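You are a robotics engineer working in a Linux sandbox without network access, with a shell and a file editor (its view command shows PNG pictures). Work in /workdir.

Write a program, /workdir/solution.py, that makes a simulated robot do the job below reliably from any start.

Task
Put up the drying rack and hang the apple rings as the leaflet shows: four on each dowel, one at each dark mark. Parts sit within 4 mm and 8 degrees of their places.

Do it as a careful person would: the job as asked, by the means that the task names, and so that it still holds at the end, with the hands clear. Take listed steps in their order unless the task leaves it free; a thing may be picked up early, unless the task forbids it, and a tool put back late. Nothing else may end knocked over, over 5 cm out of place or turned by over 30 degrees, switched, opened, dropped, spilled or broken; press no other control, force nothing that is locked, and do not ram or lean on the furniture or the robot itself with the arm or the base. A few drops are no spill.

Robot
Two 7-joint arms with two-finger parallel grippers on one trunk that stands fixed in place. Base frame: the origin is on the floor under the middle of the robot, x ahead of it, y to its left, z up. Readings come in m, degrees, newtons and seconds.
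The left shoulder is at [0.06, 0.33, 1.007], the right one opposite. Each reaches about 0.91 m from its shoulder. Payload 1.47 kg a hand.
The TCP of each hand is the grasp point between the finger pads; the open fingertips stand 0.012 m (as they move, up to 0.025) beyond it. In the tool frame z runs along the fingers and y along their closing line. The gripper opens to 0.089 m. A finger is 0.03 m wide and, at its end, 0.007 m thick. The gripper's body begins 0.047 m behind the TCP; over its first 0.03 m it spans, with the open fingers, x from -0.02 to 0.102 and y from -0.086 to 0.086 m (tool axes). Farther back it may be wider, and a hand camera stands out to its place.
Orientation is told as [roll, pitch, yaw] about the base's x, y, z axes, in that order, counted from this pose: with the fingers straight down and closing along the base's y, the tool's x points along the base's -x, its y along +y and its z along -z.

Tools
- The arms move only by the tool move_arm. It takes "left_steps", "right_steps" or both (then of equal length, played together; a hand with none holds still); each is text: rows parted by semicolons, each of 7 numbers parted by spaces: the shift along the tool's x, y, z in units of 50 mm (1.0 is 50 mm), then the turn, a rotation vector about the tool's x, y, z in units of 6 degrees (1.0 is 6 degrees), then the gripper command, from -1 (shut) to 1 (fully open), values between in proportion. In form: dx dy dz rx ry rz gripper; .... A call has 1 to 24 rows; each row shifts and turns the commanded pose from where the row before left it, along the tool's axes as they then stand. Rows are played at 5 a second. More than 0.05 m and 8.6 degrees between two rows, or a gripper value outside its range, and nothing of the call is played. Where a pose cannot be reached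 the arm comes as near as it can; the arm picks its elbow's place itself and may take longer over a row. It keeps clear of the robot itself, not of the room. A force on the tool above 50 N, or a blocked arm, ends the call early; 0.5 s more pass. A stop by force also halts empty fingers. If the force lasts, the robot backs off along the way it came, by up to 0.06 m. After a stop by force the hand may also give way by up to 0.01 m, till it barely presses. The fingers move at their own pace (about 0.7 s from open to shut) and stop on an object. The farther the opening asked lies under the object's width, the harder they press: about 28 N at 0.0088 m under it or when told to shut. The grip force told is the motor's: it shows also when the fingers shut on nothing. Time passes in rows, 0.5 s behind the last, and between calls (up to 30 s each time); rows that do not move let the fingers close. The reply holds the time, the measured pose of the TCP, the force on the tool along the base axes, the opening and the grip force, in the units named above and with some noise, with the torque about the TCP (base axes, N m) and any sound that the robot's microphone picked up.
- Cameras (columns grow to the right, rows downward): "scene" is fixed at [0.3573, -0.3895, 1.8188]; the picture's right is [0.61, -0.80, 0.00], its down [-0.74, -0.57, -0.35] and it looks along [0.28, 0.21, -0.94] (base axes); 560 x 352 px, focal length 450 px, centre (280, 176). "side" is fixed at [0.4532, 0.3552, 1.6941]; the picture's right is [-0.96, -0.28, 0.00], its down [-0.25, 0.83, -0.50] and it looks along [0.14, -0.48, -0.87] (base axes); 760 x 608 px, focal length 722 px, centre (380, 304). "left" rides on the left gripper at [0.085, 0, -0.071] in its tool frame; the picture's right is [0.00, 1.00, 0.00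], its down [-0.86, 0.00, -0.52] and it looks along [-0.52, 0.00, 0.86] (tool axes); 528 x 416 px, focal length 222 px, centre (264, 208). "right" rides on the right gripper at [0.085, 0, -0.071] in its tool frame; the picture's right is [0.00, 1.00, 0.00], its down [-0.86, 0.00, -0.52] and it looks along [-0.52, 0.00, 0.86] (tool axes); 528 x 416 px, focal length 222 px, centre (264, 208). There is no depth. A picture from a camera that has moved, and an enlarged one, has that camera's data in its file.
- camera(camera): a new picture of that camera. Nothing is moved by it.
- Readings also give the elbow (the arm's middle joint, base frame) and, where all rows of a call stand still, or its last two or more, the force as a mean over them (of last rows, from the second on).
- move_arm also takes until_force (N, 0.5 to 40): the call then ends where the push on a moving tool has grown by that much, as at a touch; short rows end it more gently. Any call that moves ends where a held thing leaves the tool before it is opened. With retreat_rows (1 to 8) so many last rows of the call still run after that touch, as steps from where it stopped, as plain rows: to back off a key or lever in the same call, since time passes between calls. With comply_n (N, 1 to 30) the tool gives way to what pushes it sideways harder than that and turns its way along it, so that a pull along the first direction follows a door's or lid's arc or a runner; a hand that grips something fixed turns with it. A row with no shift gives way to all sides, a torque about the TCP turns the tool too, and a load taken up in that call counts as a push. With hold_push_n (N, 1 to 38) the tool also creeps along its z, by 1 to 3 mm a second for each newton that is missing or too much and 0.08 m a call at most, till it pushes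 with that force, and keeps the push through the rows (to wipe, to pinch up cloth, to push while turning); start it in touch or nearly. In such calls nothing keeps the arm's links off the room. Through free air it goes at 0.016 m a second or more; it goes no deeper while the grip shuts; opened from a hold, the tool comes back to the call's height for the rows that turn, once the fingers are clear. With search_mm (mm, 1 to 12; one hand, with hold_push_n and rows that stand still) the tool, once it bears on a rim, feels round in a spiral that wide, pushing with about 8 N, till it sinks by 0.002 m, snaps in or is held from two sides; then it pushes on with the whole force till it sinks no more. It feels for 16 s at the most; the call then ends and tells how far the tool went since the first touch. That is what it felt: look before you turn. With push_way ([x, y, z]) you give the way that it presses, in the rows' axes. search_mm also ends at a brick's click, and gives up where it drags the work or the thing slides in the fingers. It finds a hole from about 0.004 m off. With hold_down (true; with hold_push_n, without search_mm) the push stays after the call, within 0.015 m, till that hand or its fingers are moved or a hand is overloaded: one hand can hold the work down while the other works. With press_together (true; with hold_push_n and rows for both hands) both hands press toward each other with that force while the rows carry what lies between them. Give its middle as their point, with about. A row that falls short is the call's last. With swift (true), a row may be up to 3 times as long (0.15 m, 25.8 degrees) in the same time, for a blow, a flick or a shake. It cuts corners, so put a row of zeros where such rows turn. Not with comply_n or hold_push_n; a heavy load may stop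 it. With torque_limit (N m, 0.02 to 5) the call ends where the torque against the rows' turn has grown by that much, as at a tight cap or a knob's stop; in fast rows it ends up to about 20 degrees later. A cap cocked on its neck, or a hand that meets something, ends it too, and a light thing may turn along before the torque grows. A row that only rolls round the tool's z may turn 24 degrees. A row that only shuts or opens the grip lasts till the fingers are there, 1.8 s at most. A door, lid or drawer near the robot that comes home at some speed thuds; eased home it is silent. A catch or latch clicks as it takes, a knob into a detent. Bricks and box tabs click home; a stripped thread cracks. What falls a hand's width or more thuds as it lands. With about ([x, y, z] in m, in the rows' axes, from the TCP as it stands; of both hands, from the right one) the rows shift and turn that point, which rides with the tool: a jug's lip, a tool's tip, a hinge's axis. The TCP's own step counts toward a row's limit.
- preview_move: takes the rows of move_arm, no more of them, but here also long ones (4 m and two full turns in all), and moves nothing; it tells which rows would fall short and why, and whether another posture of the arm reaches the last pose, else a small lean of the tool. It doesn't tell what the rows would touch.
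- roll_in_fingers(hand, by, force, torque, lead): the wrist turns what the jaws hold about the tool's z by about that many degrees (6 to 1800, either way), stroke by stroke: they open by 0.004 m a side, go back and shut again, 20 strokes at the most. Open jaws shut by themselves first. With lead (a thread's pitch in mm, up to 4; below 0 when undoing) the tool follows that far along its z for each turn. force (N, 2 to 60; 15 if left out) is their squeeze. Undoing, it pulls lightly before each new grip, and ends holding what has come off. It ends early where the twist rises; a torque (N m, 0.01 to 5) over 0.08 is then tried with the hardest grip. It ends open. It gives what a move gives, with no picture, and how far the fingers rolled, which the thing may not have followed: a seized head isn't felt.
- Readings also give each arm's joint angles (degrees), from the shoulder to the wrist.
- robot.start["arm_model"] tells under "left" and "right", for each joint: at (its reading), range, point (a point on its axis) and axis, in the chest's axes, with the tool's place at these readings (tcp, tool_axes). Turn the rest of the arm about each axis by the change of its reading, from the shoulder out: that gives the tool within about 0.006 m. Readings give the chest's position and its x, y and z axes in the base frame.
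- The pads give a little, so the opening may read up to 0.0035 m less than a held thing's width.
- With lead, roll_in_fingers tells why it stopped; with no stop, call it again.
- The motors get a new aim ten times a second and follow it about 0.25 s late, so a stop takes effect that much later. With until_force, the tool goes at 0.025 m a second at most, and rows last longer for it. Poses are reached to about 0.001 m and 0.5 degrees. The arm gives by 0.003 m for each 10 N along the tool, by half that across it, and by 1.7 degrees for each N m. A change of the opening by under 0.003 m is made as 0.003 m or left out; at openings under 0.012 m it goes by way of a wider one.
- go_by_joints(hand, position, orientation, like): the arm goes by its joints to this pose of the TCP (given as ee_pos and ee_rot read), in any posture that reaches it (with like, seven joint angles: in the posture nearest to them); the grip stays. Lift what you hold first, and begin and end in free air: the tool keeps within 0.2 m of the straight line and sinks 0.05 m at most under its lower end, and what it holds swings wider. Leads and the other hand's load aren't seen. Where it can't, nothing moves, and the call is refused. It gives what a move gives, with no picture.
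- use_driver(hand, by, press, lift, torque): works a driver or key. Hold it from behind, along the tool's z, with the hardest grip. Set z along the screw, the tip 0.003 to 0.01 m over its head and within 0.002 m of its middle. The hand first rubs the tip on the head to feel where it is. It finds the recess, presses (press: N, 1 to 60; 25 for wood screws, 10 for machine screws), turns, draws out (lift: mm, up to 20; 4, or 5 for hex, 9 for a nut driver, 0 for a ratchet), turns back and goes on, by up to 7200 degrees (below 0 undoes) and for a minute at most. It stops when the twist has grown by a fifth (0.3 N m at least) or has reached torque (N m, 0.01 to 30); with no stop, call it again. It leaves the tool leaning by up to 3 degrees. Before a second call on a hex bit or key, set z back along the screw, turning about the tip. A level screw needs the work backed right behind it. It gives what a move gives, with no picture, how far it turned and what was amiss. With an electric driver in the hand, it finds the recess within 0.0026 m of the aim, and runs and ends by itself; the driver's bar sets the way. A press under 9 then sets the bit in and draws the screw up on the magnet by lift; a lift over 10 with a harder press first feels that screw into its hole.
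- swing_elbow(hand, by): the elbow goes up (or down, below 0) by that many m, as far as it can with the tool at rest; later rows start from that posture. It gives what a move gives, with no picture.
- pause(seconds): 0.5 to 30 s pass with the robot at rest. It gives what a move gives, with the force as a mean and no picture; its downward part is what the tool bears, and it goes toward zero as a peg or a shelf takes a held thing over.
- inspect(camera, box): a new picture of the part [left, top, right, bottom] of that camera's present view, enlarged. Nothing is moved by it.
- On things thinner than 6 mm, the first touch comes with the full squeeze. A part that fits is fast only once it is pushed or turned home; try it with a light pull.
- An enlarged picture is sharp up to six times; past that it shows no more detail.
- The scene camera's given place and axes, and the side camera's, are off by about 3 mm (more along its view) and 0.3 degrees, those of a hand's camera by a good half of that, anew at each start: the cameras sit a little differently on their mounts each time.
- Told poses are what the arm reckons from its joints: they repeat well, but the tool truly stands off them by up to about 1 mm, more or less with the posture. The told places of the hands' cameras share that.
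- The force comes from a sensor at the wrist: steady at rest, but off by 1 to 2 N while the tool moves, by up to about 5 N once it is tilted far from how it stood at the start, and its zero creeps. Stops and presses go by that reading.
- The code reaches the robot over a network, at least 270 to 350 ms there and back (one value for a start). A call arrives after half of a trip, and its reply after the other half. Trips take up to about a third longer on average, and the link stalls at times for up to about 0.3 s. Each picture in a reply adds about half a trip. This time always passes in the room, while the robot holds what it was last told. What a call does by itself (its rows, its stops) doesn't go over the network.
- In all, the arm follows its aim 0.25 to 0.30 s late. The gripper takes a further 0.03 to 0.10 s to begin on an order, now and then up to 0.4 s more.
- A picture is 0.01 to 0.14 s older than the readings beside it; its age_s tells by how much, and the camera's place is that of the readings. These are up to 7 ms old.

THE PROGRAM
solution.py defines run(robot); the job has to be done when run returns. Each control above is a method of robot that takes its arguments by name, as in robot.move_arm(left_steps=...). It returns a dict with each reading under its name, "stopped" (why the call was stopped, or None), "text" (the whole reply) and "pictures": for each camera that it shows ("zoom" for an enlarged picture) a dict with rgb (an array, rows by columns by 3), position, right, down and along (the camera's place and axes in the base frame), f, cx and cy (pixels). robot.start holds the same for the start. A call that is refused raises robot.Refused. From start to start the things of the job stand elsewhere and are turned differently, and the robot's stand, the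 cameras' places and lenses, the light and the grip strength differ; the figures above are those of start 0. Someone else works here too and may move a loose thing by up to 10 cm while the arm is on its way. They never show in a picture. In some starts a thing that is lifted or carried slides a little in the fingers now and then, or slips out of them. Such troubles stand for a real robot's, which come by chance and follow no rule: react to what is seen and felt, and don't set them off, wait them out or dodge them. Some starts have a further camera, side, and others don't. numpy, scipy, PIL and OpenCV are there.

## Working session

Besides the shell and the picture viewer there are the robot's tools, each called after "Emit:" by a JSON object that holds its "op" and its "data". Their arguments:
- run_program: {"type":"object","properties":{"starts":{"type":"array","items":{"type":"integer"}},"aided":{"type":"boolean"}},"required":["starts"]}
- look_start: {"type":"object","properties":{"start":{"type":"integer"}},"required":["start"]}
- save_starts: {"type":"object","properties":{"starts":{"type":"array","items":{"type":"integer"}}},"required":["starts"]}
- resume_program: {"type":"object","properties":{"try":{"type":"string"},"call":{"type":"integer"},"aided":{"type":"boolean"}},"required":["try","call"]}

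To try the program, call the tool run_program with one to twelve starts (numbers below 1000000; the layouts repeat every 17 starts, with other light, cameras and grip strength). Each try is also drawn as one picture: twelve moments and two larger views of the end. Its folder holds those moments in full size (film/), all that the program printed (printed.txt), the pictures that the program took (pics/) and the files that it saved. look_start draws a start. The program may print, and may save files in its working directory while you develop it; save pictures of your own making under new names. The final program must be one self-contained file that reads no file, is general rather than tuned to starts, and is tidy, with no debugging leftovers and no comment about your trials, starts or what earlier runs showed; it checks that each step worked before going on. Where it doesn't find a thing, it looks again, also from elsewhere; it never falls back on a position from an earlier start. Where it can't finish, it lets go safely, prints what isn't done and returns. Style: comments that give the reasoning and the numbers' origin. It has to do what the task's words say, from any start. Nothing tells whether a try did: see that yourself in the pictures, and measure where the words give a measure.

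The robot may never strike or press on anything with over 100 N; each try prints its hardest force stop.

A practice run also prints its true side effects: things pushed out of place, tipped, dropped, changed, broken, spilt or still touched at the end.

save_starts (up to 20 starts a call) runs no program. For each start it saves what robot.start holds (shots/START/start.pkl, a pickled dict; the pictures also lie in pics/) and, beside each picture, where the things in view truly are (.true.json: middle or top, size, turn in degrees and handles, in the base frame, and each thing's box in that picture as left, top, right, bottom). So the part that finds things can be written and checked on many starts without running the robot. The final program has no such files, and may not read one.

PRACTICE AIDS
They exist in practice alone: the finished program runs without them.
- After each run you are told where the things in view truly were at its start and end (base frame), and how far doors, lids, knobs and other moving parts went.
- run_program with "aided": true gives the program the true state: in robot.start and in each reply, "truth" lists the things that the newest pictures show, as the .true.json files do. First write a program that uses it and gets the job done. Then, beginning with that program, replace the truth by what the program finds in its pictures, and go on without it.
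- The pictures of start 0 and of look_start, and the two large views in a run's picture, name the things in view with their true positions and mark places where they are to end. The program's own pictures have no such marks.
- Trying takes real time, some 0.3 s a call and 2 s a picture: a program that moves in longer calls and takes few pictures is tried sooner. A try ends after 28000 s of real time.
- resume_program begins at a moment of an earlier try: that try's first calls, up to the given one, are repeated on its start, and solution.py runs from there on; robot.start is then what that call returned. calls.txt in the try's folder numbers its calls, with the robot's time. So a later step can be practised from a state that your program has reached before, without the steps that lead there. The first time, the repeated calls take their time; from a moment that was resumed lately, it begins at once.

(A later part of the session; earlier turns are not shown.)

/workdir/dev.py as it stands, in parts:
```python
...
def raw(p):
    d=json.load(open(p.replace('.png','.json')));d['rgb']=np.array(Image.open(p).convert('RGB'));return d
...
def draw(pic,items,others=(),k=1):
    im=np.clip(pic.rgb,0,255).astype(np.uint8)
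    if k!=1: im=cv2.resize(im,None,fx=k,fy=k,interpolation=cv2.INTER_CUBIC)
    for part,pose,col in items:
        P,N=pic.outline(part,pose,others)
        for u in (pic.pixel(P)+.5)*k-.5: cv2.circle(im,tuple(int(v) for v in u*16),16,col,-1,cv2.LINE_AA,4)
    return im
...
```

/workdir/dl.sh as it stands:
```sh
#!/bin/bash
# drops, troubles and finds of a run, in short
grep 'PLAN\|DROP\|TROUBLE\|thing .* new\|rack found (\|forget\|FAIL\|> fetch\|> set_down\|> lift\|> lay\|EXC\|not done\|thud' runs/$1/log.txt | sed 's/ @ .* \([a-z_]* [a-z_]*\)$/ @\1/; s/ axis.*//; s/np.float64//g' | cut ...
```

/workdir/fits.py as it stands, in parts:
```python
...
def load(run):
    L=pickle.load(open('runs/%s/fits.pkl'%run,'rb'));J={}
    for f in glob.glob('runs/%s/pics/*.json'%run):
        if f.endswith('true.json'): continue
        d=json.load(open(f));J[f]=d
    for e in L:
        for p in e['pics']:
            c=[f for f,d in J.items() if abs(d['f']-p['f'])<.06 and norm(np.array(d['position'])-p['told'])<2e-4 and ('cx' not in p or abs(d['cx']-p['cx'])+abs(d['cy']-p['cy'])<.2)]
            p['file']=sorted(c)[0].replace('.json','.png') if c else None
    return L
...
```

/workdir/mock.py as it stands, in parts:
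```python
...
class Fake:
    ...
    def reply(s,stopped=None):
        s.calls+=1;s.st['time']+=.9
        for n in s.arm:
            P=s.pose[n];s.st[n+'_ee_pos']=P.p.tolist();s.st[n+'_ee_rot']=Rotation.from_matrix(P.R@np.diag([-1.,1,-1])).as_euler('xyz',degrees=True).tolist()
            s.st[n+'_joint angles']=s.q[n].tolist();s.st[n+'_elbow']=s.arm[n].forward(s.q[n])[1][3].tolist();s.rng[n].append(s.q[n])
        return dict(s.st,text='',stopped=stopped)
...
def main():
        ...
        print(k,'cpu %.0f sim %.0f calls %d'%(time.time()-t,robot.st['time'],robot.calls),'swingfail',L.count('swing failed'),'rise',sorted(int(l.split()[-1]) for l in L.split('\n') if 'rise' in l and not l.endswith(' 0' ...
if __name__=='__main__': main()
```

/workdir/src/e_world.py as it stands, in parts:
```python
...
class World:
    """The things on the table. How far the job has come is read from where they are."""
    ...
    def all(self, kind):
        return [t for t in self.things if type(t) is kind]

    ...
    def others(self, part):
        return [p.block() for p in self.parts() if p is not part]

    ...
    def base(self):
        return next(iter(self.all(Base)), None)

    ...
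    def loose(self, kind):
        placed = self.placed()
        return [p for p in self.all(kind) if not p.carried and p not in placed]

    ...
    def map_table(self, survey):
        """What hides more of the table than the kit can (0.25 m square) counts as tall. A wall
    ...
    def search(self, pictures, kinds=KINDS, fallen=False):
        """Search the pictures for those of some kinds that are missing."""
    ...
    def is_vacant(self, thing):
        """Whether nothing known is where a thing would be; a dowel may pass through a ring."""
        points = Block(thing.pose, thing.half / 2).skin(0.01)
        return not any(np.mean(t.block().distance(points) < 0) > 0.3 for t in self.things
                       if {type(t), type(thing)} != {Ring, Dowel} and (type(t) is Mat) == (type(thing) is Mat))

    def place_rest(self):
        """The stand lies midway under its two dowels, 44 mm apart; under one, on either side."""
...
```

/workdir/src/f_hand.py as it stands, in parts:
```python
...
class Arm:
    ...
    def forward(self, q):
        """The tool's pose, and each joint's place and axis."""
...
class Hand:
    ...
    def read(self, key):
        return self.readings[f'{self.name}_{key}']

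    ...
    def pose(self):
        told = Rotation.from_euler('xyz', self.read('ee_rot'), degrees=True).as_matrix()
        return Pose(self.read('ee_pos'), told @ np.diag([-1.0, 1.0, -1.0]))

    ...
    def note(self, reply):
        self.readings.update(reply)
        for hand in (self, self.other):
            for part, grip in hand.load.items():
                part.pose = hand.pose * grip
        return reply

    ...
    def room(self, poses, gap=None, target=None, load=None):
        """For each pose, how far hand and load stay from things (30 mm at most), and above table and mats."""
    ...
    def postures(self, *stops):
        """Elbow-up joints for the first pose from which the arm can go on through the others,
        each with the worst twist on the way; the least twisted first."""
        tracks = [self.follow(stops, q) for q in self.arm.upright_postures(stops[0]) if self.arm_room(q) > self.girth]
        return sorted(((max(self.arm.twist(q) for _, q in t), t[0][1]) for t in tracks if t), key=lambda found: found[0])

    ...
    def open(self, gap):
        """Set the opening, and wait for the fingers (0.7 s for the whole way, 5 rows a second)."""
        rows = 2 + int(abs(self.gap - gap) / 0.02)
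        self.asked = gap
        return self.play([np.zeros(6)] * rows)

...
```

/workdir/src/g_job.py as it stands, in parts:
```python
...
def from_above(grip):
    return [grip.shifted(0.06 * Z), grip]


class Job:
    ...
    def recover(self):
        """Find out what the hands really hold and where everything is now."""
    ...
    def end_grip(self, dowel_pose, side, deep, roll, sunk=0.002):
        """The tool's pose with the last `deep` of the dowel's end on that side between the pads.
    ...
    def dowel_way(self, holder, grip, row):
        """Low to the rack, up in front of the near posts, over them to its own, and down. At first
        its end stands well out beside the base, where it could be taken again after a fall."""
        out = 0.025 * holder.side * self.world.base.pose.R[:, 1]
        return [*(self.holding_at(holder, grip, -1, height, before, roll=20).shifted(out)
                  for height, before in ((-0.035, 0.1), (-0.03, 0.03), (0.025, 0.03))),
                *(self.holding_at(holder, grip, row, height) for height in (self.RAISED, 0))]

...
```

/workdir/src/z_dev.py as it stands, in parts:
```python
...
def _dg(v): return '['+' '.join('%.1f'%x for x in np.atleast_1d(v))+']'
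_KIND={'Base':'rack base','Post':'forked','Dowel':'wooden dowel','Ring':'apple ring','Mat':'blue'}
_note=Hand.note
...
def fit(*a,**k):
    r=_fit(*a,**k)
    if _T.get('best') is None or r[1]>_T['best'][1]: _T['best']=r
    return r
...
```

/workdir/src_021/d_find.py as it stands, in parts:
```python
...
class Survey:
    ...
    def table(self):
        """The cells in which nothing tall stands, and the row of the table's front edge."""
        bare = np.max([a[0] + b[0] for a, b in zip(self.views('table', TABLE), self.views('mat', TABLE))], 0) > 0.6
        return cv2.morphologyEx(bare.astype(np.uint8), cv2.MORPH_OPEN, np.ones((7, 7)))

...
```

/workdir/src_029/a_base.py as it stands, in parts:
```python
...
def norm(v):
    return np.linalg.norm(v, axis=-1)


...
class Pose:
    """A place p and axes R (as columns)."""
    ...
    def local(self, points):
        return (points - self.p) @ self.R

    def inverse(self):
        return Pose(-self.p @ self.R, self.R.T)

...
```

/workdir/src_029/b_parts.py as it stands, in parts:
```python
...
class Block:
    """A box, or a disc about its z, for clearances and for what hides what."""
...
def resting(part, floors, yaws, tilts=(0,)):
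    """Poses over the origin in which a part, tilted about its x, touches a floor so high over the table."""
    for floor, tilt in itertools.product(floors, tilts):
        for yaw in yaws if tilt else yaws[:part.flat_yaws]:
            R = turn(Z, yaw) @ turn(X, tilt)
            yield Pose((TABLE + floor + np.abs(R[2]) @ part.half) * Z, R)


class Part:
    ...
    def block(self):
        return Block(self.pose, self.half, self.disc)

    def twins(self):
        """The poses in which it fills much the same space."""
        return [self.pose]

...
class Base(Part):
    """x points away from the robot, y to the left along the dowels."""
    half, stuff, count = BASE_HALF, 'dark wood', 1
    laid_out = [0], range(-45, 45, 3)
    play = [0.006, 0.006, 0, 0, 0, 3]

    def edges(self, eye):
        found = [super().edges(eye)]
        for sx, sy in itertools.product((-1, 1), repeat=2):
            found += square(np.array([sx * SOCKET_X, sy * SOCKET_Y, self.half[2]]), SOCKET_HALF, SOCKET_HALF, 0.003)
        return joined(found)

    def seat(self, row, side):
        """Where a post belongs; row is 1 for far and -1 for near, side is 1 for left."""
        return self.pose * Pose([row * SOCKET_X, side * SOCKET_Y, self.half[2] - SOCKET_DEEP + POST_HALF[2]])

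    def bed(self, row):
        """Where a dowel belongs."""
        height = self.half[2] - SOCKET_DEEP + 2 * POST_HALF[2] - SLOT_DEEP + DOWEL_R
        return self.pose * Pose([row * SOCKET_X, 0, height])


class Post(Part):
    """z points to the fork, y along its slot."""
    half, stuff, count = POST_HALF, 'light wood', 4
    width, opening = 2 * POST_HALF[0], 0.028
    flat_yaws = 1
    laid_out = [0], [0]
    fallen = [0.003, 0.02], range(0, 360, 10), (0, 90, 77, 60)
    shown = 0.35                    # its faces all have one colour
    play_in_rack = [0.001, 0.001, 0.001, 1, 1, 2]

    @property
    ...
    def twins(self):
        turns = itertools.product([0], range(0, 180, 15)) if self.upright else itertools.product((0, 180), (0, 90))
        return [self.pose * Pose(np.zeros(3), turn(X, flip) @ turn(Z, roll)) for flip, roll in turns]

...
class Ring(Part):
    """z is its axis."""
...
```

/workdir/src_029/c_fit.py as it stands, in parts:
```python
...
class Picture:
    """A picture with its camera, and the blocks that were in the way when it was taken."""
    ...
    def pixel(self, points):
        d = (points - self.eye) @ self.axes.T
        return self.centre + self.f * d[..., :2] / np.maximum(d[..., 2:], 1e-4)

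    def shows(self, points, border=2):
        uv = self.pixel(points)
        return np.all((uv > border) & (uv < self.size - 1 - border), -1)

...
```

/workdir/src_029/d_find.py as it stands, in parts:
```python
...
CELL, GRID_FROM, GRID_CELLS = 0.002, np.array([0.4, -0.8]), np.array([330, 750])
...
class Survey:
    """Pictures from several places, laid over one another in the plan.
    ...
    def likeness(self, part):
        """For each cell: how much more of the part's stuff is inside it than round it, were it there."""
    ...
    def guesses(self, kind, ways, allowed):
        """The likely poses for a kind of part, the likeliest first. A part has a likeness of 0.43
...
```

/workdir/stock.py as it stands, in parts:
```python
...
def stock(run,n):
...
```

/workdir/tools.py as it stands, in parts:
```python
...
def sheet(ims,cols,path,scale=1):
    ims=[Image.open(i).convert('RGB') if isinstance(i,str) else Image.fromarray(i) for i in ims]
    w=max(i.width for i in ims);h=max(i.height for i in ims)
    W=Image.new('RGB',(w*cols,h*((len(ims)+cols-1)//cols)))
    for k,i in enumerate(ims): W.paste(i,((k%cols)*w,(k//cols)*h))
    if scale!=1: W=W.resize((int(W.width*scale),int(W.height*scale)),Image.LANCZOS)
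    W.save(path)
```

```bash
cd /workdir; cat dev.py | head -40; cat s4.py | head -30; grep -n "stock" runs/030_start77/log.txt | head -8; python - <<'E'
from stock import *
w,P,T=stock('030_start77',3)
t=[t for t in T if 'forked' in t['name']]
for x in t: print(x['centre'],x['yaw'],x['tilt'])
c=np.array([.704,-.186,.794])
ims=[]
for p in P:
    if p.shows(c[None])[0]:
        u,v=p.pixel(c[None])[0].astype(int);im=np.pad(p.rgb.clip(0,255).astype(np.uint8),((60,60),(60,60),(0,0)))[v:v+120,u:u+120];ims.append(cv2.resize(im,None,fx=2.5,fy=2.5))
print(len(P),len(ims));sheet(ims,4,'pics/f.png',1)
E
```

```text
import json,glob,pickle,sys,time
from PIL import Image
exec(''.join(open(f).read() for f in sorted(glob.glob('/workdir/src/[a-e]_*.py'))))
from tools import sheet
def raw(p):
    d=json.load(open(p.replace('.png','.json')));d['rgb']=np.array(Image.open(p).convert('RGB'));return d
def toolpose(d):
    s,c=np.array([.52,.86])/np.hypot(.52,.86);al,dn=np.array(d['along']),np.array(d['down'])
    R=frame(c*al-s*dn,-s*al-c*dn);return Pose(np.array(d['position'])-R@[.085,0,-.071],R)
def draw(pic,items,others=(),k=1):
    im=np.clip(pic.rgb,0,255).astype(np.uint8)
    if k!=1: im=cv2.resize(im,None,fx=k,fy=k,interpolation=cv2.INTER_CUBIC)
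    for part,pose,col in items:
        P,N=pic.outline(part,pose,others)
        for u in (pic.pixel(P)+.5)*k-.5: cv2.circle(im,tuple(int(v) for v in u*16),16,col,-1,cv2.LINE_AA,4)
    return im
np.set_printoptions(precision=2,suppress=True,linewidth=160)
from stock import *
import fits
for a in sys.argv[1:]:
    r,n,m=a.split(':');w,P,T=stock(r,int(n));known=list(w.things);bare=w.bare.copy()
    e=fits.load(r)[int(m)];over=fits.pictures(e)[0]
    w.drop_moved(P);print('dropped',[type(k).__name__ for k in known if k not in w.things],e['who'])
    cand=[x for x in w.placed() if x]
    for x in cand+['all','none']:
        gone=[x]+(w.rings_on(x) if type(x) is Dowel else []) if type(x) is not str else [c for c in cand if not (c.carried and type(c) is Dowel)] if x=='all' else w.loose(Ring)[:1]
        w.things=[k for k in known if k not in gone];t0=time.time()
        if x!='none': w.search(P)
        n1=len(w.things);w.search_rack(over);n2=len(w.things)
        if x!='none': w.search(P,fallen=True)
        new=[k for k in w.things if k not in known]
        print(a,x if type(x) is str else (type(x).__name__,(x.pose.p*1e3).round()),len(gone),n1-len(known)+len(gone),n2-n1,'->',[(type(k).__name__,(1e3*min((k.pose.p-g.pose.p for g in gone),key=norm)).round(1).tolist()) for k in new],'%.0fs'%(time.time()-t0))
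        w.things=known
4:   14   stock 0 2 missing ['Post', 'Dowel', 'Ring', 'Mat'] gone []
8:   31   stock 1 8 missing [] gone []
41:  150   stock 2 8 missing ['Post'] gone []
44:  154   stock 3 8 missing ['Post'] gone []
46:  186   stock 4 14 missing ['Post'] gone []
49:  192   stock 5 14 missing ['Post'] gone []
52:  223   stock 6 20 missing ['Post'] gone []
55:  229   stock 7 20 missing ['Post'] gone []Traceback (most recent call last):
  File "<stdin>", line 2, in <module>
  File "/workdir/stock.py", line 16, in stock
    P.append(pic(run,p,after));after=P[-1].file
             ~~~^^^^^^^^^^^^^
  File "/workdir/stock.py", line 9, in pic
    P=Picture(raw(c[0].replace('.json','.png')),Pose(p['eye'],p['axes'].T),[Block(Pose(a,R),h,d) for a,R,h,d in p['hands']]);P.file=c[0];return P
                  ~^^^
IndexError: list index out of range
```

View /workdir/pics/f.png

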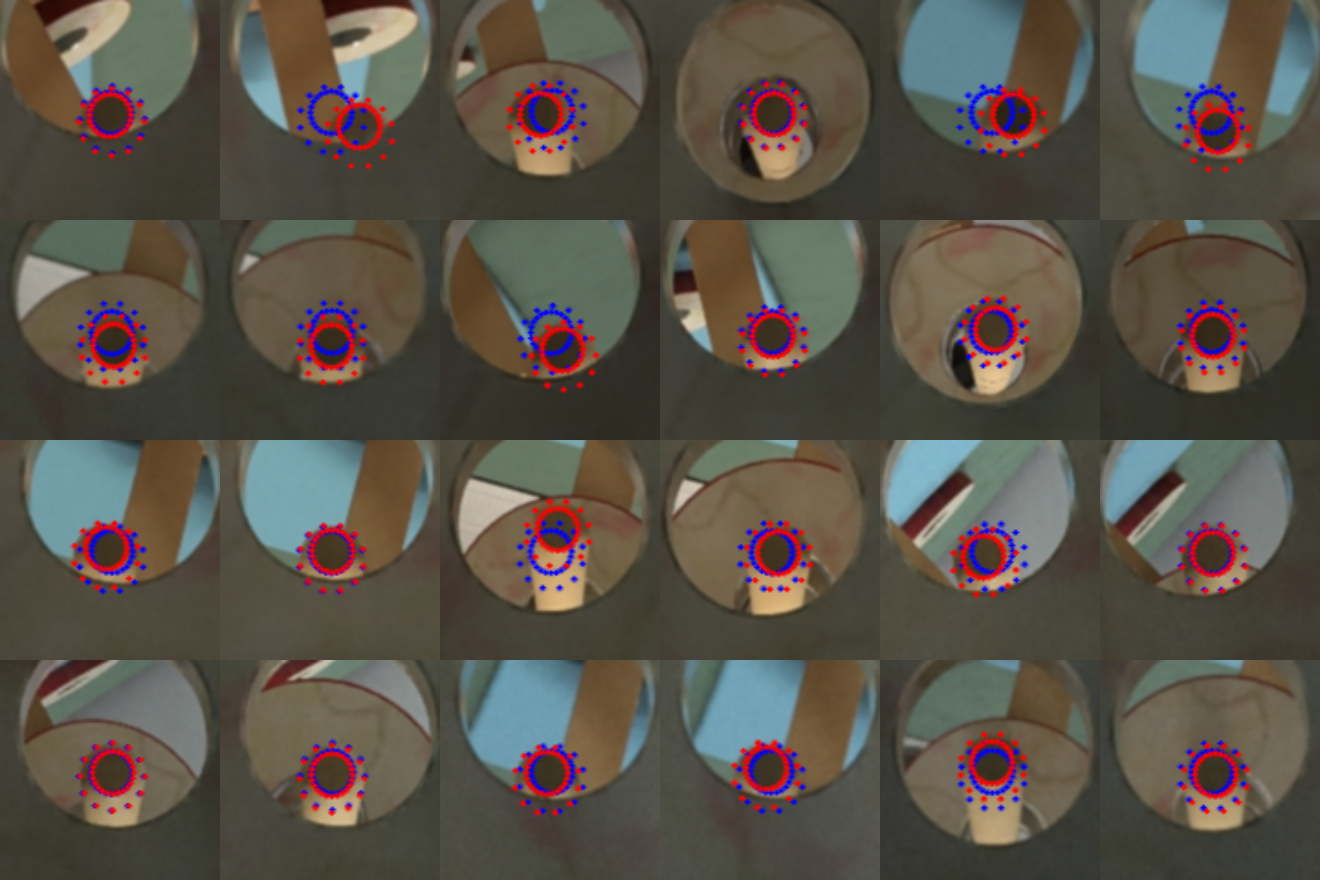

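```bash
cd /workdir; ls runs/030_start77/pics | wc -l; ls runs/030_start77/pics | grep png | head -70 | tr '\n' ' '; echo; ls runs/030_start77/pics | tail -4; for s in 78 79 80 81 82 83 84; do ls runs/030_start$s/pics/*.png | wc -l; done; df -h /workdir | tail -1; grep -c "camera\|inspect" runs/030_start77/calls.txt
```

```text
376
000_left.png 000_right.png 000_scene.png 000_side.png 005_zoom.png 009_zoom.png 010_left.png 011_right.png 014_left.png 016_left.png 019_left.png 021_right.png 023_right.png 026_right.png 031_zoom.png 040_zoom.png 052_zoom.png 058_zoom.png 067_zoom.png 074_zoom.png 080_zoom.png 096_left.png 097_right.png 101_left.png 103_left.png 105_left.png 108_right.png 110_right.png 112_right.png 115_zoom.png 119_left.png 121_left.png 124_left.png 127_right.png 129_right.png 132_right.png 134_zoom.png 139_left.png 141_left.png 143_left.png 147_right.png 149_right.png 151_right.png 154_zoom.png 160_zoom.png 181_zoom.png 191_zoom.png 194_left.png 195_right.png 198_left.png 201_left.png 203_left.png 205_right.png 207_right.png 209_right.png 211_zoom.png 215_left.png 217_left.png 220_left.png 223_right.png 225_right.png 227_right.png 229_zoom.png 233_left.png 235_left.png 237_left.png 240_right.png 242_right.png 245_right.png 247_zoom.png 
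510_left.json
510_left.png
511_right.json
511_right.png
139
204
193
134
166
169
266
/dev/vda        252G  4.1G   78G   5% /
184
```

```bash
cd /workdir; cat > stock.py <<'E'
from dev import *
import os
NAME={Base:'rack base',Mat:'blue',Post:'forked',Dowel:'wooden dowel',Ring:'apple'}
_J={}
def files(run):
    if run not in _J: _J[run]={f:json.load(open(f)) for f in glob.glob('runs/%s/pics/*.json'%run) if not f.endswith('true.json')}
    return _J[run]
def pic(run,p,after=''):
    c=sorted(f for f,d in files(run).items() if abs(d['f']-p['f'])<.06 and norm(np.array(d['position'])-p['told'])<1.5e-4 and abs(d['cx']-p['cx'])+abs(d['cy']-p['cy'])<.2 and f>after)
    P=Picture(raw(c[0].replace('.json','.png')),Pose(p['eye'],p['axes'].T),[Block(Pose(a,R),h,d) for a,R,h,d in p['hands']]);P.file=c[0];return P
def stock(run,n):
    S=pickle.load(open('runs/%s/stock.pkl'%run,'rb'));after='';prev=[]
    for s in S[:n+1]:
        same=prev and len(s['pics'])>=len(prev) and all(norm(a['eye']-b['eye'])==0 for a,b in zip(prev,s['pics']))
        if not same: P=[]
        for p in s['pics'][len(P):]:
            P.append(pic(run,p,after));after=P[-1].file
        prev=s['pics']
    w=World();w.bare=s['bare'].copy()
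    for k,p,R,c in s['things']:
        t=globals()[k](Pose(p,R));t.carried=c;w.things.append(t)
    if w.base: w.middle=w.base.pose.p
    T=list({(t['name'],tuple(t['centre'])):t for t in s['truth'] if 'centre' in t}.values())
    return w,P,T
def crops(P,c,half=60,k=2.5,items=()):
    ims=[];c=np.array(c)
    for p in P:
        if p.shows(c[None])[0]:
            u,v=p.pixel(c[None])[0].astype(int);im=draw(p,items,(),k);h=int(half*k);u,v=int(u*k),int(v*k)
            ims.append(np.pad(im,((h,h),(h,h),(0,0)))[v:v+2*h,u:u+2*h])
    return ims
E
python - <<'E'
from stock import *
w,P,T=stock('030_start77',3)
for x in T:
    if 'forked' in x['name']: print(x['centre'],x['yaw'],x['tilt'])
ims=crops(P,[.704,-.186,.794])
w,P,T=stock('030_start82',3)
ims+=crops(P,[.814,.096,.779])[:4]
w,P,T=stock('030_start82',6)
for x in T:
    if 'forked' in x['name']: print(x['centre'],x['yaw'],x['tilt'])
ims+=crops(P,[.832,.096,.79])[:4]
print(len(ims));sheet(ims,5,'pics/f.png',1)
E
```

```text
[0.675, 0.066, 0.798] -88.0 0
[0.751, 0.068, 0.798] -88.0 0
[0.704, -0.186, 0.794] -85.0 0
[0.553, -0.345, 0.793] -82.0 0
[0.779, 0.098, 0.799] -90.0 0
[0.832, 0.095, 0.791] -90.0 72
[0.639, 0.151, 0.794] -143.0 0
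[0.558, -0.289, 0.793] -68.0 0
14
```

View /workdir/pics/f.png

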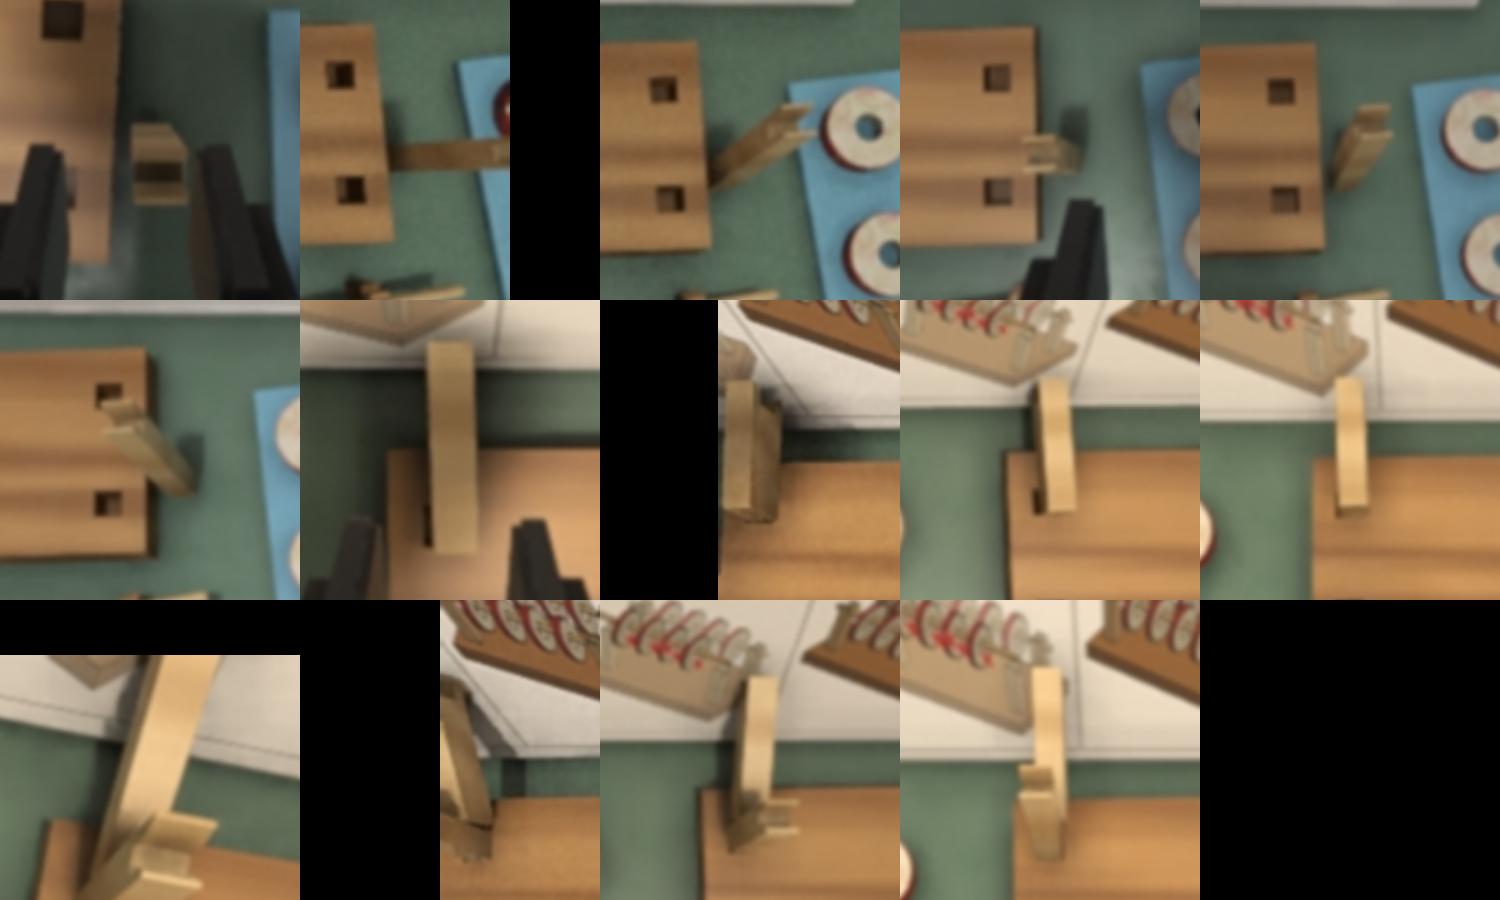

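```bash
cd /workdir; ls -d runs/0[12]*_start* runs/030* | awk -F_ '{print $1}' | uniq -c | tr '\n' ' '; echo; for d in runs/0[123]*_start*; do f=$d/log.txt; [ -f $f ] || f=$d/printed.txt; grep -H -B6 "left the tool" $f 2>/dev/null | grep -v DROP | grep "> \|left the tool" | tail -2 | sed 's/runs.//; s/.log.txt//; s/.printed.txt//' | cut -c1-100; done | head -70; sed -n 8,40p runs/030_start82/log.txt | cut -c1-170
```

```text
     12 runs/010       4 runs/011       1 runs/012       4 runs/013       2 runs/014       6 runs/015       3 runs/016       8 runs/017       1 runs/018       2 runs/019       1 runs/020      10 runs/021       1 runs/022       9 runs/023       8 runs/024       6 runs/025       1 runs/026       1 runs/027      10 runs/028      10 runs/029       8 runs/030 
014_start0-   31 > set_post 1 1
014_start0:   46 ! left stopped (left hand): the held thing left the tool; the commanded pose is now
015_start0-   63 > set_post -1 1
015_start0:   80 ! left stopped (left hand): the held thing left the tool; the commanded pose is now
015_start1-   64 > set_post -1 1
015_start1:   76 ! left stopped in row 5 (left hand): the held thing left the tool; the commanded po
017_start18-  310 > take_ring left 1 0.063
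017_start18:  323 ! left stopped in row 2 (left hand): the held thing left the tool; the commanded p
017_start19-  502 > take_ring right -1 -0.021
017_start19:  516 ! right stopped in row 2 (right hand): the held thing left the tool; the commanded
017_start21-  338 > take_ring left 1 0.063
017_start21:  355 ! left stopped in row 12 (left hand): the held thing left the tool; the commanded 
017_start22:  251 ! left stopped in row 2 (left hand): the held thing left the tool; the commanded p
017_start22:  253 ! left stopped in row 2 (left hand): the held thing left the tool; the commanded p
017_start23-  420 > take_ring right -1 -0.063
017_start23:  431 ! right stopped in row 2 (right hand): the held thing left the tool; the commanded
017_start24-  190 > take_ring left 1 -0.063
017_start24:  200 ! left stopped in row 2 (left hand): the held thing left the tool; the commanded p
017_start25-  329 > take_ring left 1 0.063
017_start25:  343 ! left stopped in row 2 (left hand): the held thing left the tool; the commanded p
021_start46-  512 > take_ring right -1 0.021
021_start46:  532 ! right stopped in row 8 (right hand): the held thing left the tool; the commanded
021_start49-  257 > take_ring left 1 0.021
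021_start49:  271 ! left stopped in row 3 (left hand): the held thing left the tool; the commanded p
025_start51-  282 > take_ring left 1 -0.063
025_start51:  298 ! left stopped in row 2 (left hand): the held thing left the tool; the commanded p
025_start53-  625 > insert left 1 1
025_start53:  625 ! left stopped in row 10 (left hand): the held thing left the tool; the commanded 
025_start55-  356 > thread left 1 0.021
025_start55:  356 ! left stopped in row 8 (left hand): the held thing left the tool; the commanded p
028_start61-  113 > insert left 1 1
028_start61:  113 ! left stopped in row 12 (left hand): the held thing left the tool; the commanded 
028_start62:  877 ! right stopped in row 2 (right hand): the held thing left the tool; the commanded
028_start62:  880 ! right stopped in row 2 (right hand): the held thing left the tool; the commanded
028_start66-  548 > take_ring right -1 -0.063
028_start66:  562 ! right stopped in row 2 (right hand): the held thing left the tool; the commanded
029_start68-  380 > take_ring left 0.063
029_start68:  397 ! left stopped in row 10 (left hand): the held thing left the tool; the commanded 
029_start70-  627 > take_ring right 0.063
029_start70:  641 ! right stopped in row 2 (right hand): the held thing left the tool; the commanded
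029_start72-  445 > take_dowel left -1
029_start72:  465 ! left stopped in row 8 (left hand): the held thing left the tool; the commanded p
030_start82-   52 > insert left 1 1
030_start82:   57 ! left stopped in row 5 (left hand): the held thing left the tool; the commanded p
030_start83-  446 > take_ring left -0.063
030_start83:  465 ! left stopped in row 2 (left hand): the held thing left the tool; the commanded p
   32   m0 drop_moved m Base ok 0.83 2209 moved [0.2 -0.0 0.0] 0.0 err [-0.6 0.1 0.0] true -89.0 0 axis [-0.9 89.1 0.0]
   32   stock 1 8 missing [] gone []
   32 > set_post 1 1
   44   m1 look_closely s Post ok 0.82 75 moved [0.7 -0.4 1.2] 178.3 err [0.0 -0.4 1.2] true -53.0 0 axis [0.0 0.0 90.0]
   49   guarded True went [-0.3 0.0 -21.5] left [0.1 -0.2 -0.3] dF [-0.1 0.0 -0.3] T [-2.0 -3.0 -2.0]
   51   grasp True 0.018 28.1 J [14.0 12.0 1.0 131.0 -52.0 28.0 96.0]
   52 > insert left 1 1
   57   m2 insert m Post ok 0.86 48 moved [-0.5 -0.1 0.2] 0.4 err [-0.5 -0.0 -0.1] true -89.0 0 axis [-0.2 0.0 89.8]
   57   m3 find_base_again m Base ok 0.93 66 moved [0.5 0.0 0.0] 0.0 err [-0.1 0.1 0.0] true -89.0 0 axis [-0.8 89.2 0.0]
   57 ! left stopped in row 5 (left hand): the held thing left the tool; the commanded pose is now the measured one
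   60 TROUBLE a hand lost what it held @ set_post insert move check
a hand lost what it held
   60 > recover
   61   forget ('Post', '[781.5 98.5 817.5]') recover
   66   guarded True went [0.4 -0.3 49.9] left [-0.4 0.3 0.1] dF [0.0 0.0 0.0] T [1.0 -3.0 0.0]
   66 > survey list
   82   hop right True [32.0 -3.0 1.0 121.0 -32.0 35.0 55.0] [-11.0 -0.0 11.0 0.0 1.0 -0.0 -1.0]
   85   m4 drop_moved m Base ok 0.78 2169 moved [-0.5 -0.2 0.0] 0.0 err [-0.6 -0.1 0.0] true -89.0 0 axis [-0.8 89.2 0.0]
   85   stock 2 8 missing ['Post'] gone []
   90   m5 find_base_again m Base ok 0.86 258 moved [0.1 -0.7 0.0] 0.1 err [-0.5 -0.8 0.0] true -89.0 0 axis [-0.9 89.1 0.0]
   90   rack found
   90   stock 3 8 missing [] gone []
   90     thing Post new [814.2 96.1 779.0] z [1.0 0.0 -0.0] err [-1.8 0.1 0.0] -88.0 90
   90 > set_post 1 1
  106   m6 look_closely s Post ok 0.87 47 moved [0.9 -0.3 0.6] 177.8 err [-0.7 -0.1 0.6] true -109.0 0 axis [0.0 0.0 90.0]
  112   guarded True went [-1.0 -0.3 -21.9] left [0.5 0.3 -0.3] dF [-0.2 0.4 -0.2] T [2.0 -1.0 3.0]
  113   grasp True 0.018 27.3 J [-13.0 15.0 -4.0 149.0 -52.0 -31.0 20.0]
  116 > insert left 1 1
  121   m7 insert m Post ok 0.90 27 moved [-0.7 -0.0 -0.5] 1.3 err [-1.4 0.4 1.1] true -89.0 0 axis [1.5 0.1 88.5]
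  121   m8 find_base_again m Base ok 0.95 31 moved [0.4 1.5 0.0] 0.2 err [-0.0 0.8 0.0] true -89.0 0 axis [-0.7 89.3 0.0]
  130   guarded False went [0.3 0.4 -2.6] left [-0.6 -0.3 -24.4] dF [-0.4 0.0 1.0] T [2.0 6.0 1.0] J [43.0 48.0 -29.0 92.0 4.0 5.0 28.0]
  137   felt [-4.4 -3.2 -14.8] stopped in row 2 (left hand): it sank and bears again, or is held from two sides; the commanded pose is now the measured one
  141   m9 insert m Post ok 0.91 50 moved [-2.2 -1.1 0.5] 1.7 err [0.5 0.2 -0.5] true -90.0 0 axis [-1.5 -0.8 88.3]
```

```bash
cd /workdir; cat > lk.py <<'E'
from stock import *
run,n=sys.argv[1],int(sys.argv[2]);kind=globals()[sys.argv[3]];c=np.array(eval(sys.argv[4]))
w,P,T=stock(run,n);w.place_rest()
S=Survey(P,{Ring.stuff:[r.block() for r in w.all(Ring)],Post.stuff:[p.block() for p in w.all(Post)+w.all(Dowel)]+w.rest});w.map_table(S)
cell=np.rint((c[:2]-GRID_FROM)/CELL).astype(int);print('table',w.table[tuple(cell)])
for ways in (kind.laid_out,kind.fallen):
    best=max(((S.likeness(kind(g))[cell[0]-3:cell[0]+4,cell[1]-3:cell[1]+4].max(),g.p[2],g.R[:,2].round(2).tolist()) for g in resting(kind,*ways)));print(best)
    for g in S.guesses(kind,ways,w.table):
        f=max((fit(kind(t),P,kind(g).play,.005,w.others(None)) for t in kind(g).twins()),key=lambda f:f[1]);print('  ',(g.p*1e3).round(),g.R[:,2].round(2),'%.2f'%f[1],f[2],w.is_vacant(kind(f[0])),(f[0].p*1e3).round())
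ims=[]
for p,s in zip(P,S.stuffs):
    if p.shows(c[None])[0]:
        u,v=p.pixel(c[None])[0].astype(int);cut=lambda a:cv2.resize(np.pad(a,((50,50),(50,50),(0,0)))[v:v+100,u:u+100],None,fx=2,fy=2)
        ims.append(np.vstack([cut(p.rgb.clip(0,255).astype(np.uint8)),cut((np.dstack([s['dark wood'],s['light wood'],s['apple']])*255).astype(np.uint8))]))
sheet(ims[:7],7,'pics/f.png',1)
E
python lk.py 030_start77 3 Post "[.704,-.186,.794]"
```

```text
table 1
(np.float32(0.33088854), np.float64(0.793), [0.0, 0.0, 1.0])
(np.float32(0.32313573), np.float64(0.796), [0.0, 0.0, 1.0])
   [860.  80. 779.] [0.34 0.94 0.  ] 0.27 824 True [862.  82. 785.]
```

View /workdir/pics/f.png

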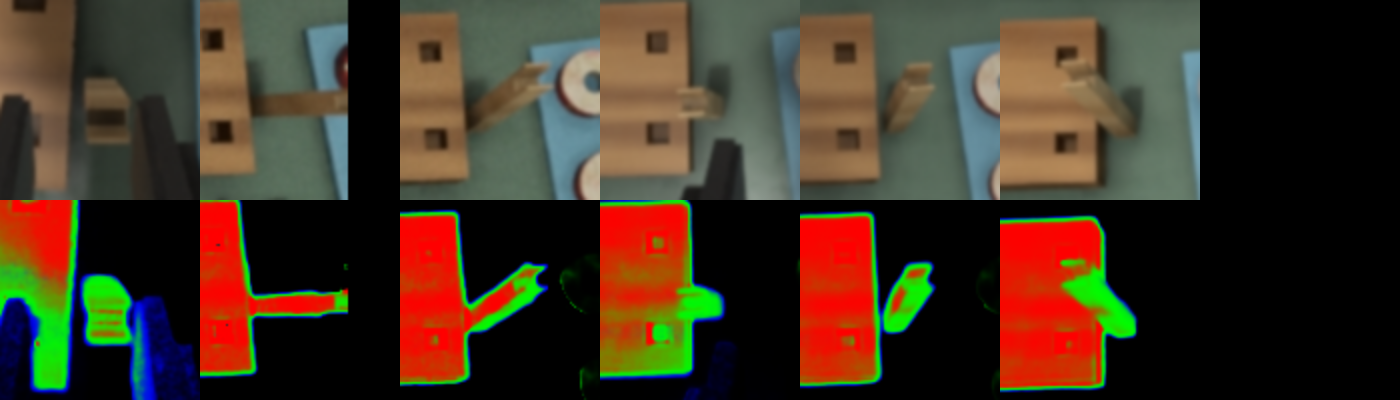

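```bash
cd /workdir; for d in 017_start21 021_start46 021_start49 025_start53 025_start55 028_start61 028_start62 029_start68; do f=runs/$d/log.txt; [ -f $f ] || f=runs/$d/printed.txt; echo == $d; grep -A14 -B3 "left the tool" $f | grep "forget\|thing .* new\|grasp\|left the tool\|thud" | cut -c1-130 | head -5;  grep "^END [af]" $f | sed 's/ y-\?[0-9]* t90//g; s/\[-\?3[789] -\?[0-9]* 67\]//g; s/\[-\?3[789] -\?10[456] 38\] y-\?[0-9] t[01]//g' | cut -c1-220; done; echo; grep -h "insert [ms] Post\|sight [ms] Ring" runs/02[89]*/log.txt runs/030*/log.txt | python -c "
import sys,re,numpy as np
for l in sys.stdin:
    m=re.search(r'moved \[(.*?)\] (\S+)',l);v=np.array(m.group(1).split(),float)
    if np.linalg.norm(v)>4.5 or float(m.group(2))>7: print(l[:110].strip())" | head -30
```

```text
== 017_start21
  353   grasp True 0.0564 3.6 J [-10.1 42.3 -0.8 132.6 -27.4 -52.1 2.7]
  355 ! left stopped in row 12 (left hand): the held thing left the tool; the commanded pose is now the measured one
END forked [-38.7 -104.7 38] y0 t0 [38.4 -104.4 38] y0 t0 [-37.3 105.4 38] y0 t0 [38.7 104.7 38] y0 t0
END apple [-137.4 -380.4 -6] y-24 t0 [-29 -201.1 0] y0 t0 [37.9 -61.4 67] [38.3 -19.4 67] [38.8 22.7 67] [-39.3 78.4 108] [-12.5 242.6 0] y-8 t0 [92.6 -357.4 -6] y-23 t0
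== 021_start46
  530   grasp True 0.0563 6.7 J [-70.8 92.3 84.6 97.6 50.4 -35.5 -129.9]
  532 ! right stopped in row 8 (right hand): the held thing left the tool; the commanded pose is now the measured one
  562   grasp True 0.0557 5.4 J [-29.6 83.0 44.3 59.0 -18.1 -1.3 -37.0]
END forked [38.6 -103.9 38] y0 t0 [-37.3 -105.1 38] y0 t0 [37.3 105.1 38] y0 t0 [-38.8 104.9 38] y0 t0
END apple [38.6 -63.3 67] [-38.9 -61.7 67] [37.4 -21.8 67] [38.6 23.1 67] [-39 19.5 67] [37.5 63.5 67] [-38.4 62.3 67] [62 -351.6 0] y6 t0
== 021_start49
  271   grasp True 0.0542 10.2 J [11.4 43.6 -0.1 129.7 -4.3 -50.4 0.8]
  271 ! left stopped in row 3 (left hand): the held thing left the tool; the commanded pose is now the measured one
  292   grasp True 0.0556 4.5 J [3.1 65.8 6.2 79.5 -13.0 -22.3 2.2]
END forked [-37.9 -104.7 38] y0 t0 [37.7 -105.3 38] y0 t0 [-37.9 104.3 38] y0 t0 [37.9 104.7 38] y0 t0
END apple [-37.3 -64.4 67] [38.3 -65 67] y-4 t91 [-38.4 -21.9 67] [37.4 -21.4 67] [-36.7 19.3 67] [-37.8 61.9 67] [37.2 63.4 67] [-18.6 341.9 0] y23 t0
== 025_start53
  624   grasp True 0.0181 28.0 J [17.0 10.0 3.0 138.0 48.0 6.0 -57.0]
  625 ! left stopped in row 10 (left hand): the held thing left the tool; the commanded pose is now the measured one
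  653     thing Post new [616.5 138.2 759.9] z [0.9 -0.4 -0.0] err [-2.5 2.2 0.9] 155.0 90
  653     thing Post new [549.0 -81.3 759.0] z [-0.0 1.0 -0.0] err [-132.0 -151.3 -39.0] -91.0 0
  653     thing Dowel new [594.0 33.0 760.0] z [-0.0 0.0 1.0] err [-5.0 37.0 -8.0] -90.0 11
END forked [-101 170.3 -1] [38.8 -104.3 38] y0 t0 [38.2 105.7 38] y1 t0 [-37.8 105.4 38] y0 t0
END apple [-65.9 -351.2 0] y11 t0 [-61.2 238 0] y-6 t0 [-84.8 331.6 0] y35 t0 [39.6 -378.4 0] y17 t0 [-49.9 -236.9 0] y19 t0 [27 228.5 0] y-6 t0 [61.2 -241 0] y26 t0 [100.7 303.8 -2] y8 t7
== 025_start55
  351   grasp True 0.0559 9.2 J [-9.0 49.0 7.0 110.0 -22.0 -32.0 3.0]
  356 ! left stopped in row 8 (left hand): the held thing left the tool; the commanded pose is now the measured one
  375     thing Ring new [714.4 156.2 760.5] z [-0.0 0.0 1.0] err [-1.6 -0.8 0.5] 27.0 0
  388   grasp True 0.0551 4.5 J [16.0 49.0 -1.0 116.0 1.0 -42.0 0.0]
END forked [-37.7 -104.7 38] y0 t0 [37.4 -104.4 38] y0 t0 [-37.3 105.4 38] y0 t0 [38.7 105.7 38] y0 t0
END apple [-137.4 -380.4 -6] y-24 t0 [36.8 -63.3 67] [36.2 -22.3 67] [37.8 21.7 67] [-36.8 35.3 67] [37.2 63.7 67] [-37.1 82.3 67] [92.6 -357.4 -6] y-23 t0
== 028_start61
   53   grasp True 0.018 28.9 J [42.0 19.0 -6.0 123.0 -62.0 24.0 100.0]
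   55 ! left stopped in row 10 (left hand): the held thing left the tool; the commanded pose is now the measured one
   59   forget ('Post', '[608.9 0.3 822.8]') recover
   85     thing Post new [527.4 11.8 759.0] z [1.0 0.1 -0.0] err [-1.6 -0.2 0.0] -84.0 90
  112   grasp True 0.018 27.8 J [38.0 17.0 -2.0 124.0 -55.0 40.0 114.0]
END forked [-173.1 -237.4 33] y21 t0 [-131 -197.8 33] y-10 t0 [-64.4 105.8 53] y0 t0 [37.2 105.5 38] y1 t0
END apple [-65.7 -389 0] y15 t10 [-58.1 -260.5 0] y-13 t0 [-114.3 245.4 0] y-36 t0 [-99.1 349.6 -1] y21 t9 [41.8 -245 0] y3 t0 [37.1 230.1 0] y0 t0 [41.5 370.4 -2] y-33 t6 [78.8 -328.6 0] y8 t0
== 028_start62
  155   grasp True 0.0181 28.1 J [-1.0 5.0 -0.0 142.0 -35.0 18.0 61.0]
  157 ! right stopped in row 13 (right hand): the held thing left the tool; the commanded pose is now the measured one
  161   forget ('Post', '[616.3 -239.2 823.6]') recover
  191     thing Post new [575.4 -235.3 759.0] z [0.0 -1.0 -0.0] err [0.4 -0.3 0.0] -89.0 90
  360 ! left stopped in row 2 (left hand): the held thing left the tool; the commanded pose is now the measured one
END forked [-37.6 -105.2 38] y0 t0 [38.5 -105.2 38] y0 t0 [-38.5 105.2 38] y0 t0 [37.6 105.2 38] y0 t0
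END apple [-37.5 -65.1 67] [38.7 -63.1 67] [-38.2 -21 67] [39 -21.1 67] [-39.1 18.1 67] [38.2 21 67] [-38.9 61.1 67] [37.4 63.1 67]
== 029_start68
  395   grasp True 0.0553 4.1 J [12.0 43.0 0.0 132.0 -2.0 -52.0 -0.0]
  397 ! left stopped in row 10 (left hand): the held thing left the tool; the commanded pose is now the measured one
  401   forget ('Ring', '[720.2 63.9 787.4]') recover
  416     thing Ring new [690.7 115.7 760.5] z [0.0 -0.0 1.0] err [-1.3 -0.3 0.5] -90.0 0
  430   grasp True 0.0549 2.8 J [23.0 48.0 -1.0 118.0 8.0 -43.0 -1.0]
END forked    
END apple     y-45 t91    

578   m74 sight s Ring ok 0.95 138 moved [1.7 6.2 -7.5] 6.6 err [-0.1 3.9 -1.0] true -179.0 79 axis [-1.7 -7
113   m10 insert s Post FAIL 0.69 50 moved [4.3 0.3 -8.5] 0.8 err [1.4 -0.4 10.3] true -87.0 0 axis [0.9 -0.
```

```bash
cd /workdir
cat > wd.py <<'E'
import sys;ARG=sys.argv[1:];sys.argv=['x']
exec(open('/workdir/mock.py').read().replace("if __name__=='__main__': main()",""))
np.set_printoptions(precision=3,suppress=True,linewidth=170)
def job_at(run,n):
    """a mock job with the world as it was before search n"""
    k=int(run.split('start')[1])%17;robot=Fake(k);job=Job(robot);w=job.world;w.search([])
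    S=pickle.load(open('runs/%s/stock.pkl'%run,'rb'))[n]
    w.things=[globals()[a](Pose(p,R)) for a,p,R,c in S['things']];w.middle=w.base.pose.p
    for h in job.hands:
        robot.q[h.name]=h.postures(h.home)[0][1];robot.pose[h.name]=h.arm.forward(robot.q[h.name])[0]
    job.left.note(robot.reply())
    return job,S
E
cat > d6.py <<'E'
exec(open('wd.py').read())
job,S=job_at('030_start81',3);w=job.world
d=max(w.loose(Dowel),key=lambda d:d.pose.p[0]);print(d.pose.p,d.pose.R[:,1],w.base.pose.local(d.pose.p))
for hand in job.hands:
  for deep in (.028,.0115):
    for roll,sunk in itertools.product((0,10,20,30),(.002,.0005)):
        g=job.end_grip(d.pose,hand.side,deep,roll,sunk);a,b=hand.room(from_above(g),d.opening,d)
        way=job.dowel_way(hand,g.inverse()*d.pose,1)
        print(hand.name,deep,roll,sunk,a,b,len(hand.postures(*from_above(g))),[len(hand.postures(*from_above(g),*way[:i])) for i in (1,3,5)])
E
python d6.py | awk 'NR==1||NR%2==0' ; grep -h "find_base_again" runs/02[89]*/log.txt runs/030*/log.txt | grep " Base " | awk '{print $7}' | sort -n | head -30 | tr '\n' ' '; grep -h "^END f" runs/030_start8[04]/log.txt; awk '$1>=238 && $1<=300' runs/030_start81/log.txt | cut -c1-150
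```

```text
[ 0.533 -0.025  0.768] [0.02 1.   0.  ] [-0.181  0.043  0.008]
left 0.028 0 0.002 [0.03  0.019] [0.066 0.006] 2 [2, 2, 1]
left 0.028 10 0.002 [0.03  0.019] [0.063 0.003] 2 [2, 2, 1]
left 0.028 20 0.002 [0.03  0.019] [0.061 0.001] 2 [2, 2, 1]
left 0.028 30 0.002 [0.03  0.019] [ 0.059 -0.001] 2 [1, 1, 1]
left 0.0115 0 0.002 [0.03 0.03] [0.066 0.006] 2 [2, 2, 1]
left 0.0115 10 0.002 [0.03 0.03] [0.063 0.003] 2 [2, 2, 1]
left 0.0115 20 0.002 [0.03 0.03] [0.061 0.001] 2 [2, 2, 1]
left 0.0115 30 0.002 [0.03 0.03] [ 0.059 -0.001] 1 [1, 1, 1]
right 0.028 0 0.002 [0.03  0.019] [0.066 0.006] 2 [2, 2, 1]
right 0.028 10 0.002 [0.03  0.019] [0.063 0.003] 2 [2, 2, 1]
right 0.028 20 0.002 [0.03  0.019] [0.061 0.001] 2 [2, 2, 1]
right 0.028 30 0.002 [0.03  0.019] [ 0.059 -0.001] 1 [0, 0, 0]
right 0.0115 0 0.002 [0.03 0.03] [0.066 0.006] 2 [2, 2, 1]
right 0.0115 10 0.002 [0.03 0.03] [0.063 0.003] 2 [2, 2, 1]
right 0.0115 20 0.002 [0.03 0.03] [0.061 0.001] 2 [2, 2, 1]
right 0.0115 30 0.002 [0.03 0.03] [ 0.059 -0.001] 1 [0, 0, 0]
0.34 0.44 0.47 0.52 0.52 0.53 0.56 0.59 0.60 0.61 0.63 0.64 0.64 0.66 0.67 0.67 0.68 0.68 0.69 0.69 0.69 0.69 0.69 0.70 0.71 0.71 0.71 0.72 0.72 0.72 END forked [38.8 -104.9 38] y0 t0 [-37.3 -105.1 38] y0 t0 [38.1 106.2 38] y0 t0 [-38.8 104.9 38] y0 t0
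END forked [-38 -105 38] y1 t0 [38 -105 38] y-1 t0 [37 105 38] y0 t0 [-38 105 38] y0 t0
  238   forget ('Dowel', '[650.1 -103.5 838.9]') recover
  242   guarded True went [-0.3 -0.5 50.1] left [0.3 0.5 -0.1] dF [-0.7 -0.1 0.1] T [4.0 -15.0 -6.0]
  242 > survey list
  254   hop left True [41.0 0.0 -0.0 117.0 -35.0 41.0 64.0] [-11.0 0.0 11.0 -0.0 -0.0 0.0 -0.0]
  265   m20 drop_moved m Base ok 0.63 1409 moved [0.2 -0.5 0.0] 0.1 err [-0.2 0.4 0.0] true -87.0 0 axis [-2.7 87.3 0.0]
  265   stock 3 8 missing ['Dowel'] gone []
  270   m21 find_base_again m Base ok 0.80 157 moved [-0.6 0.8 0.0] 0.1 err [-0.9 1.2 0.0] true -87.0 0 axis [-2.8 87.2 0.0]
  270   rack found
  270   stock 4 8 missing [] gone []
  270     thing Dowel new [653.6 -108.3 774.0] z [0.0 0.0 1.0] err [-1.4 -0.3 0.0] -86.0 34
  270 > take_dowel right 1
```

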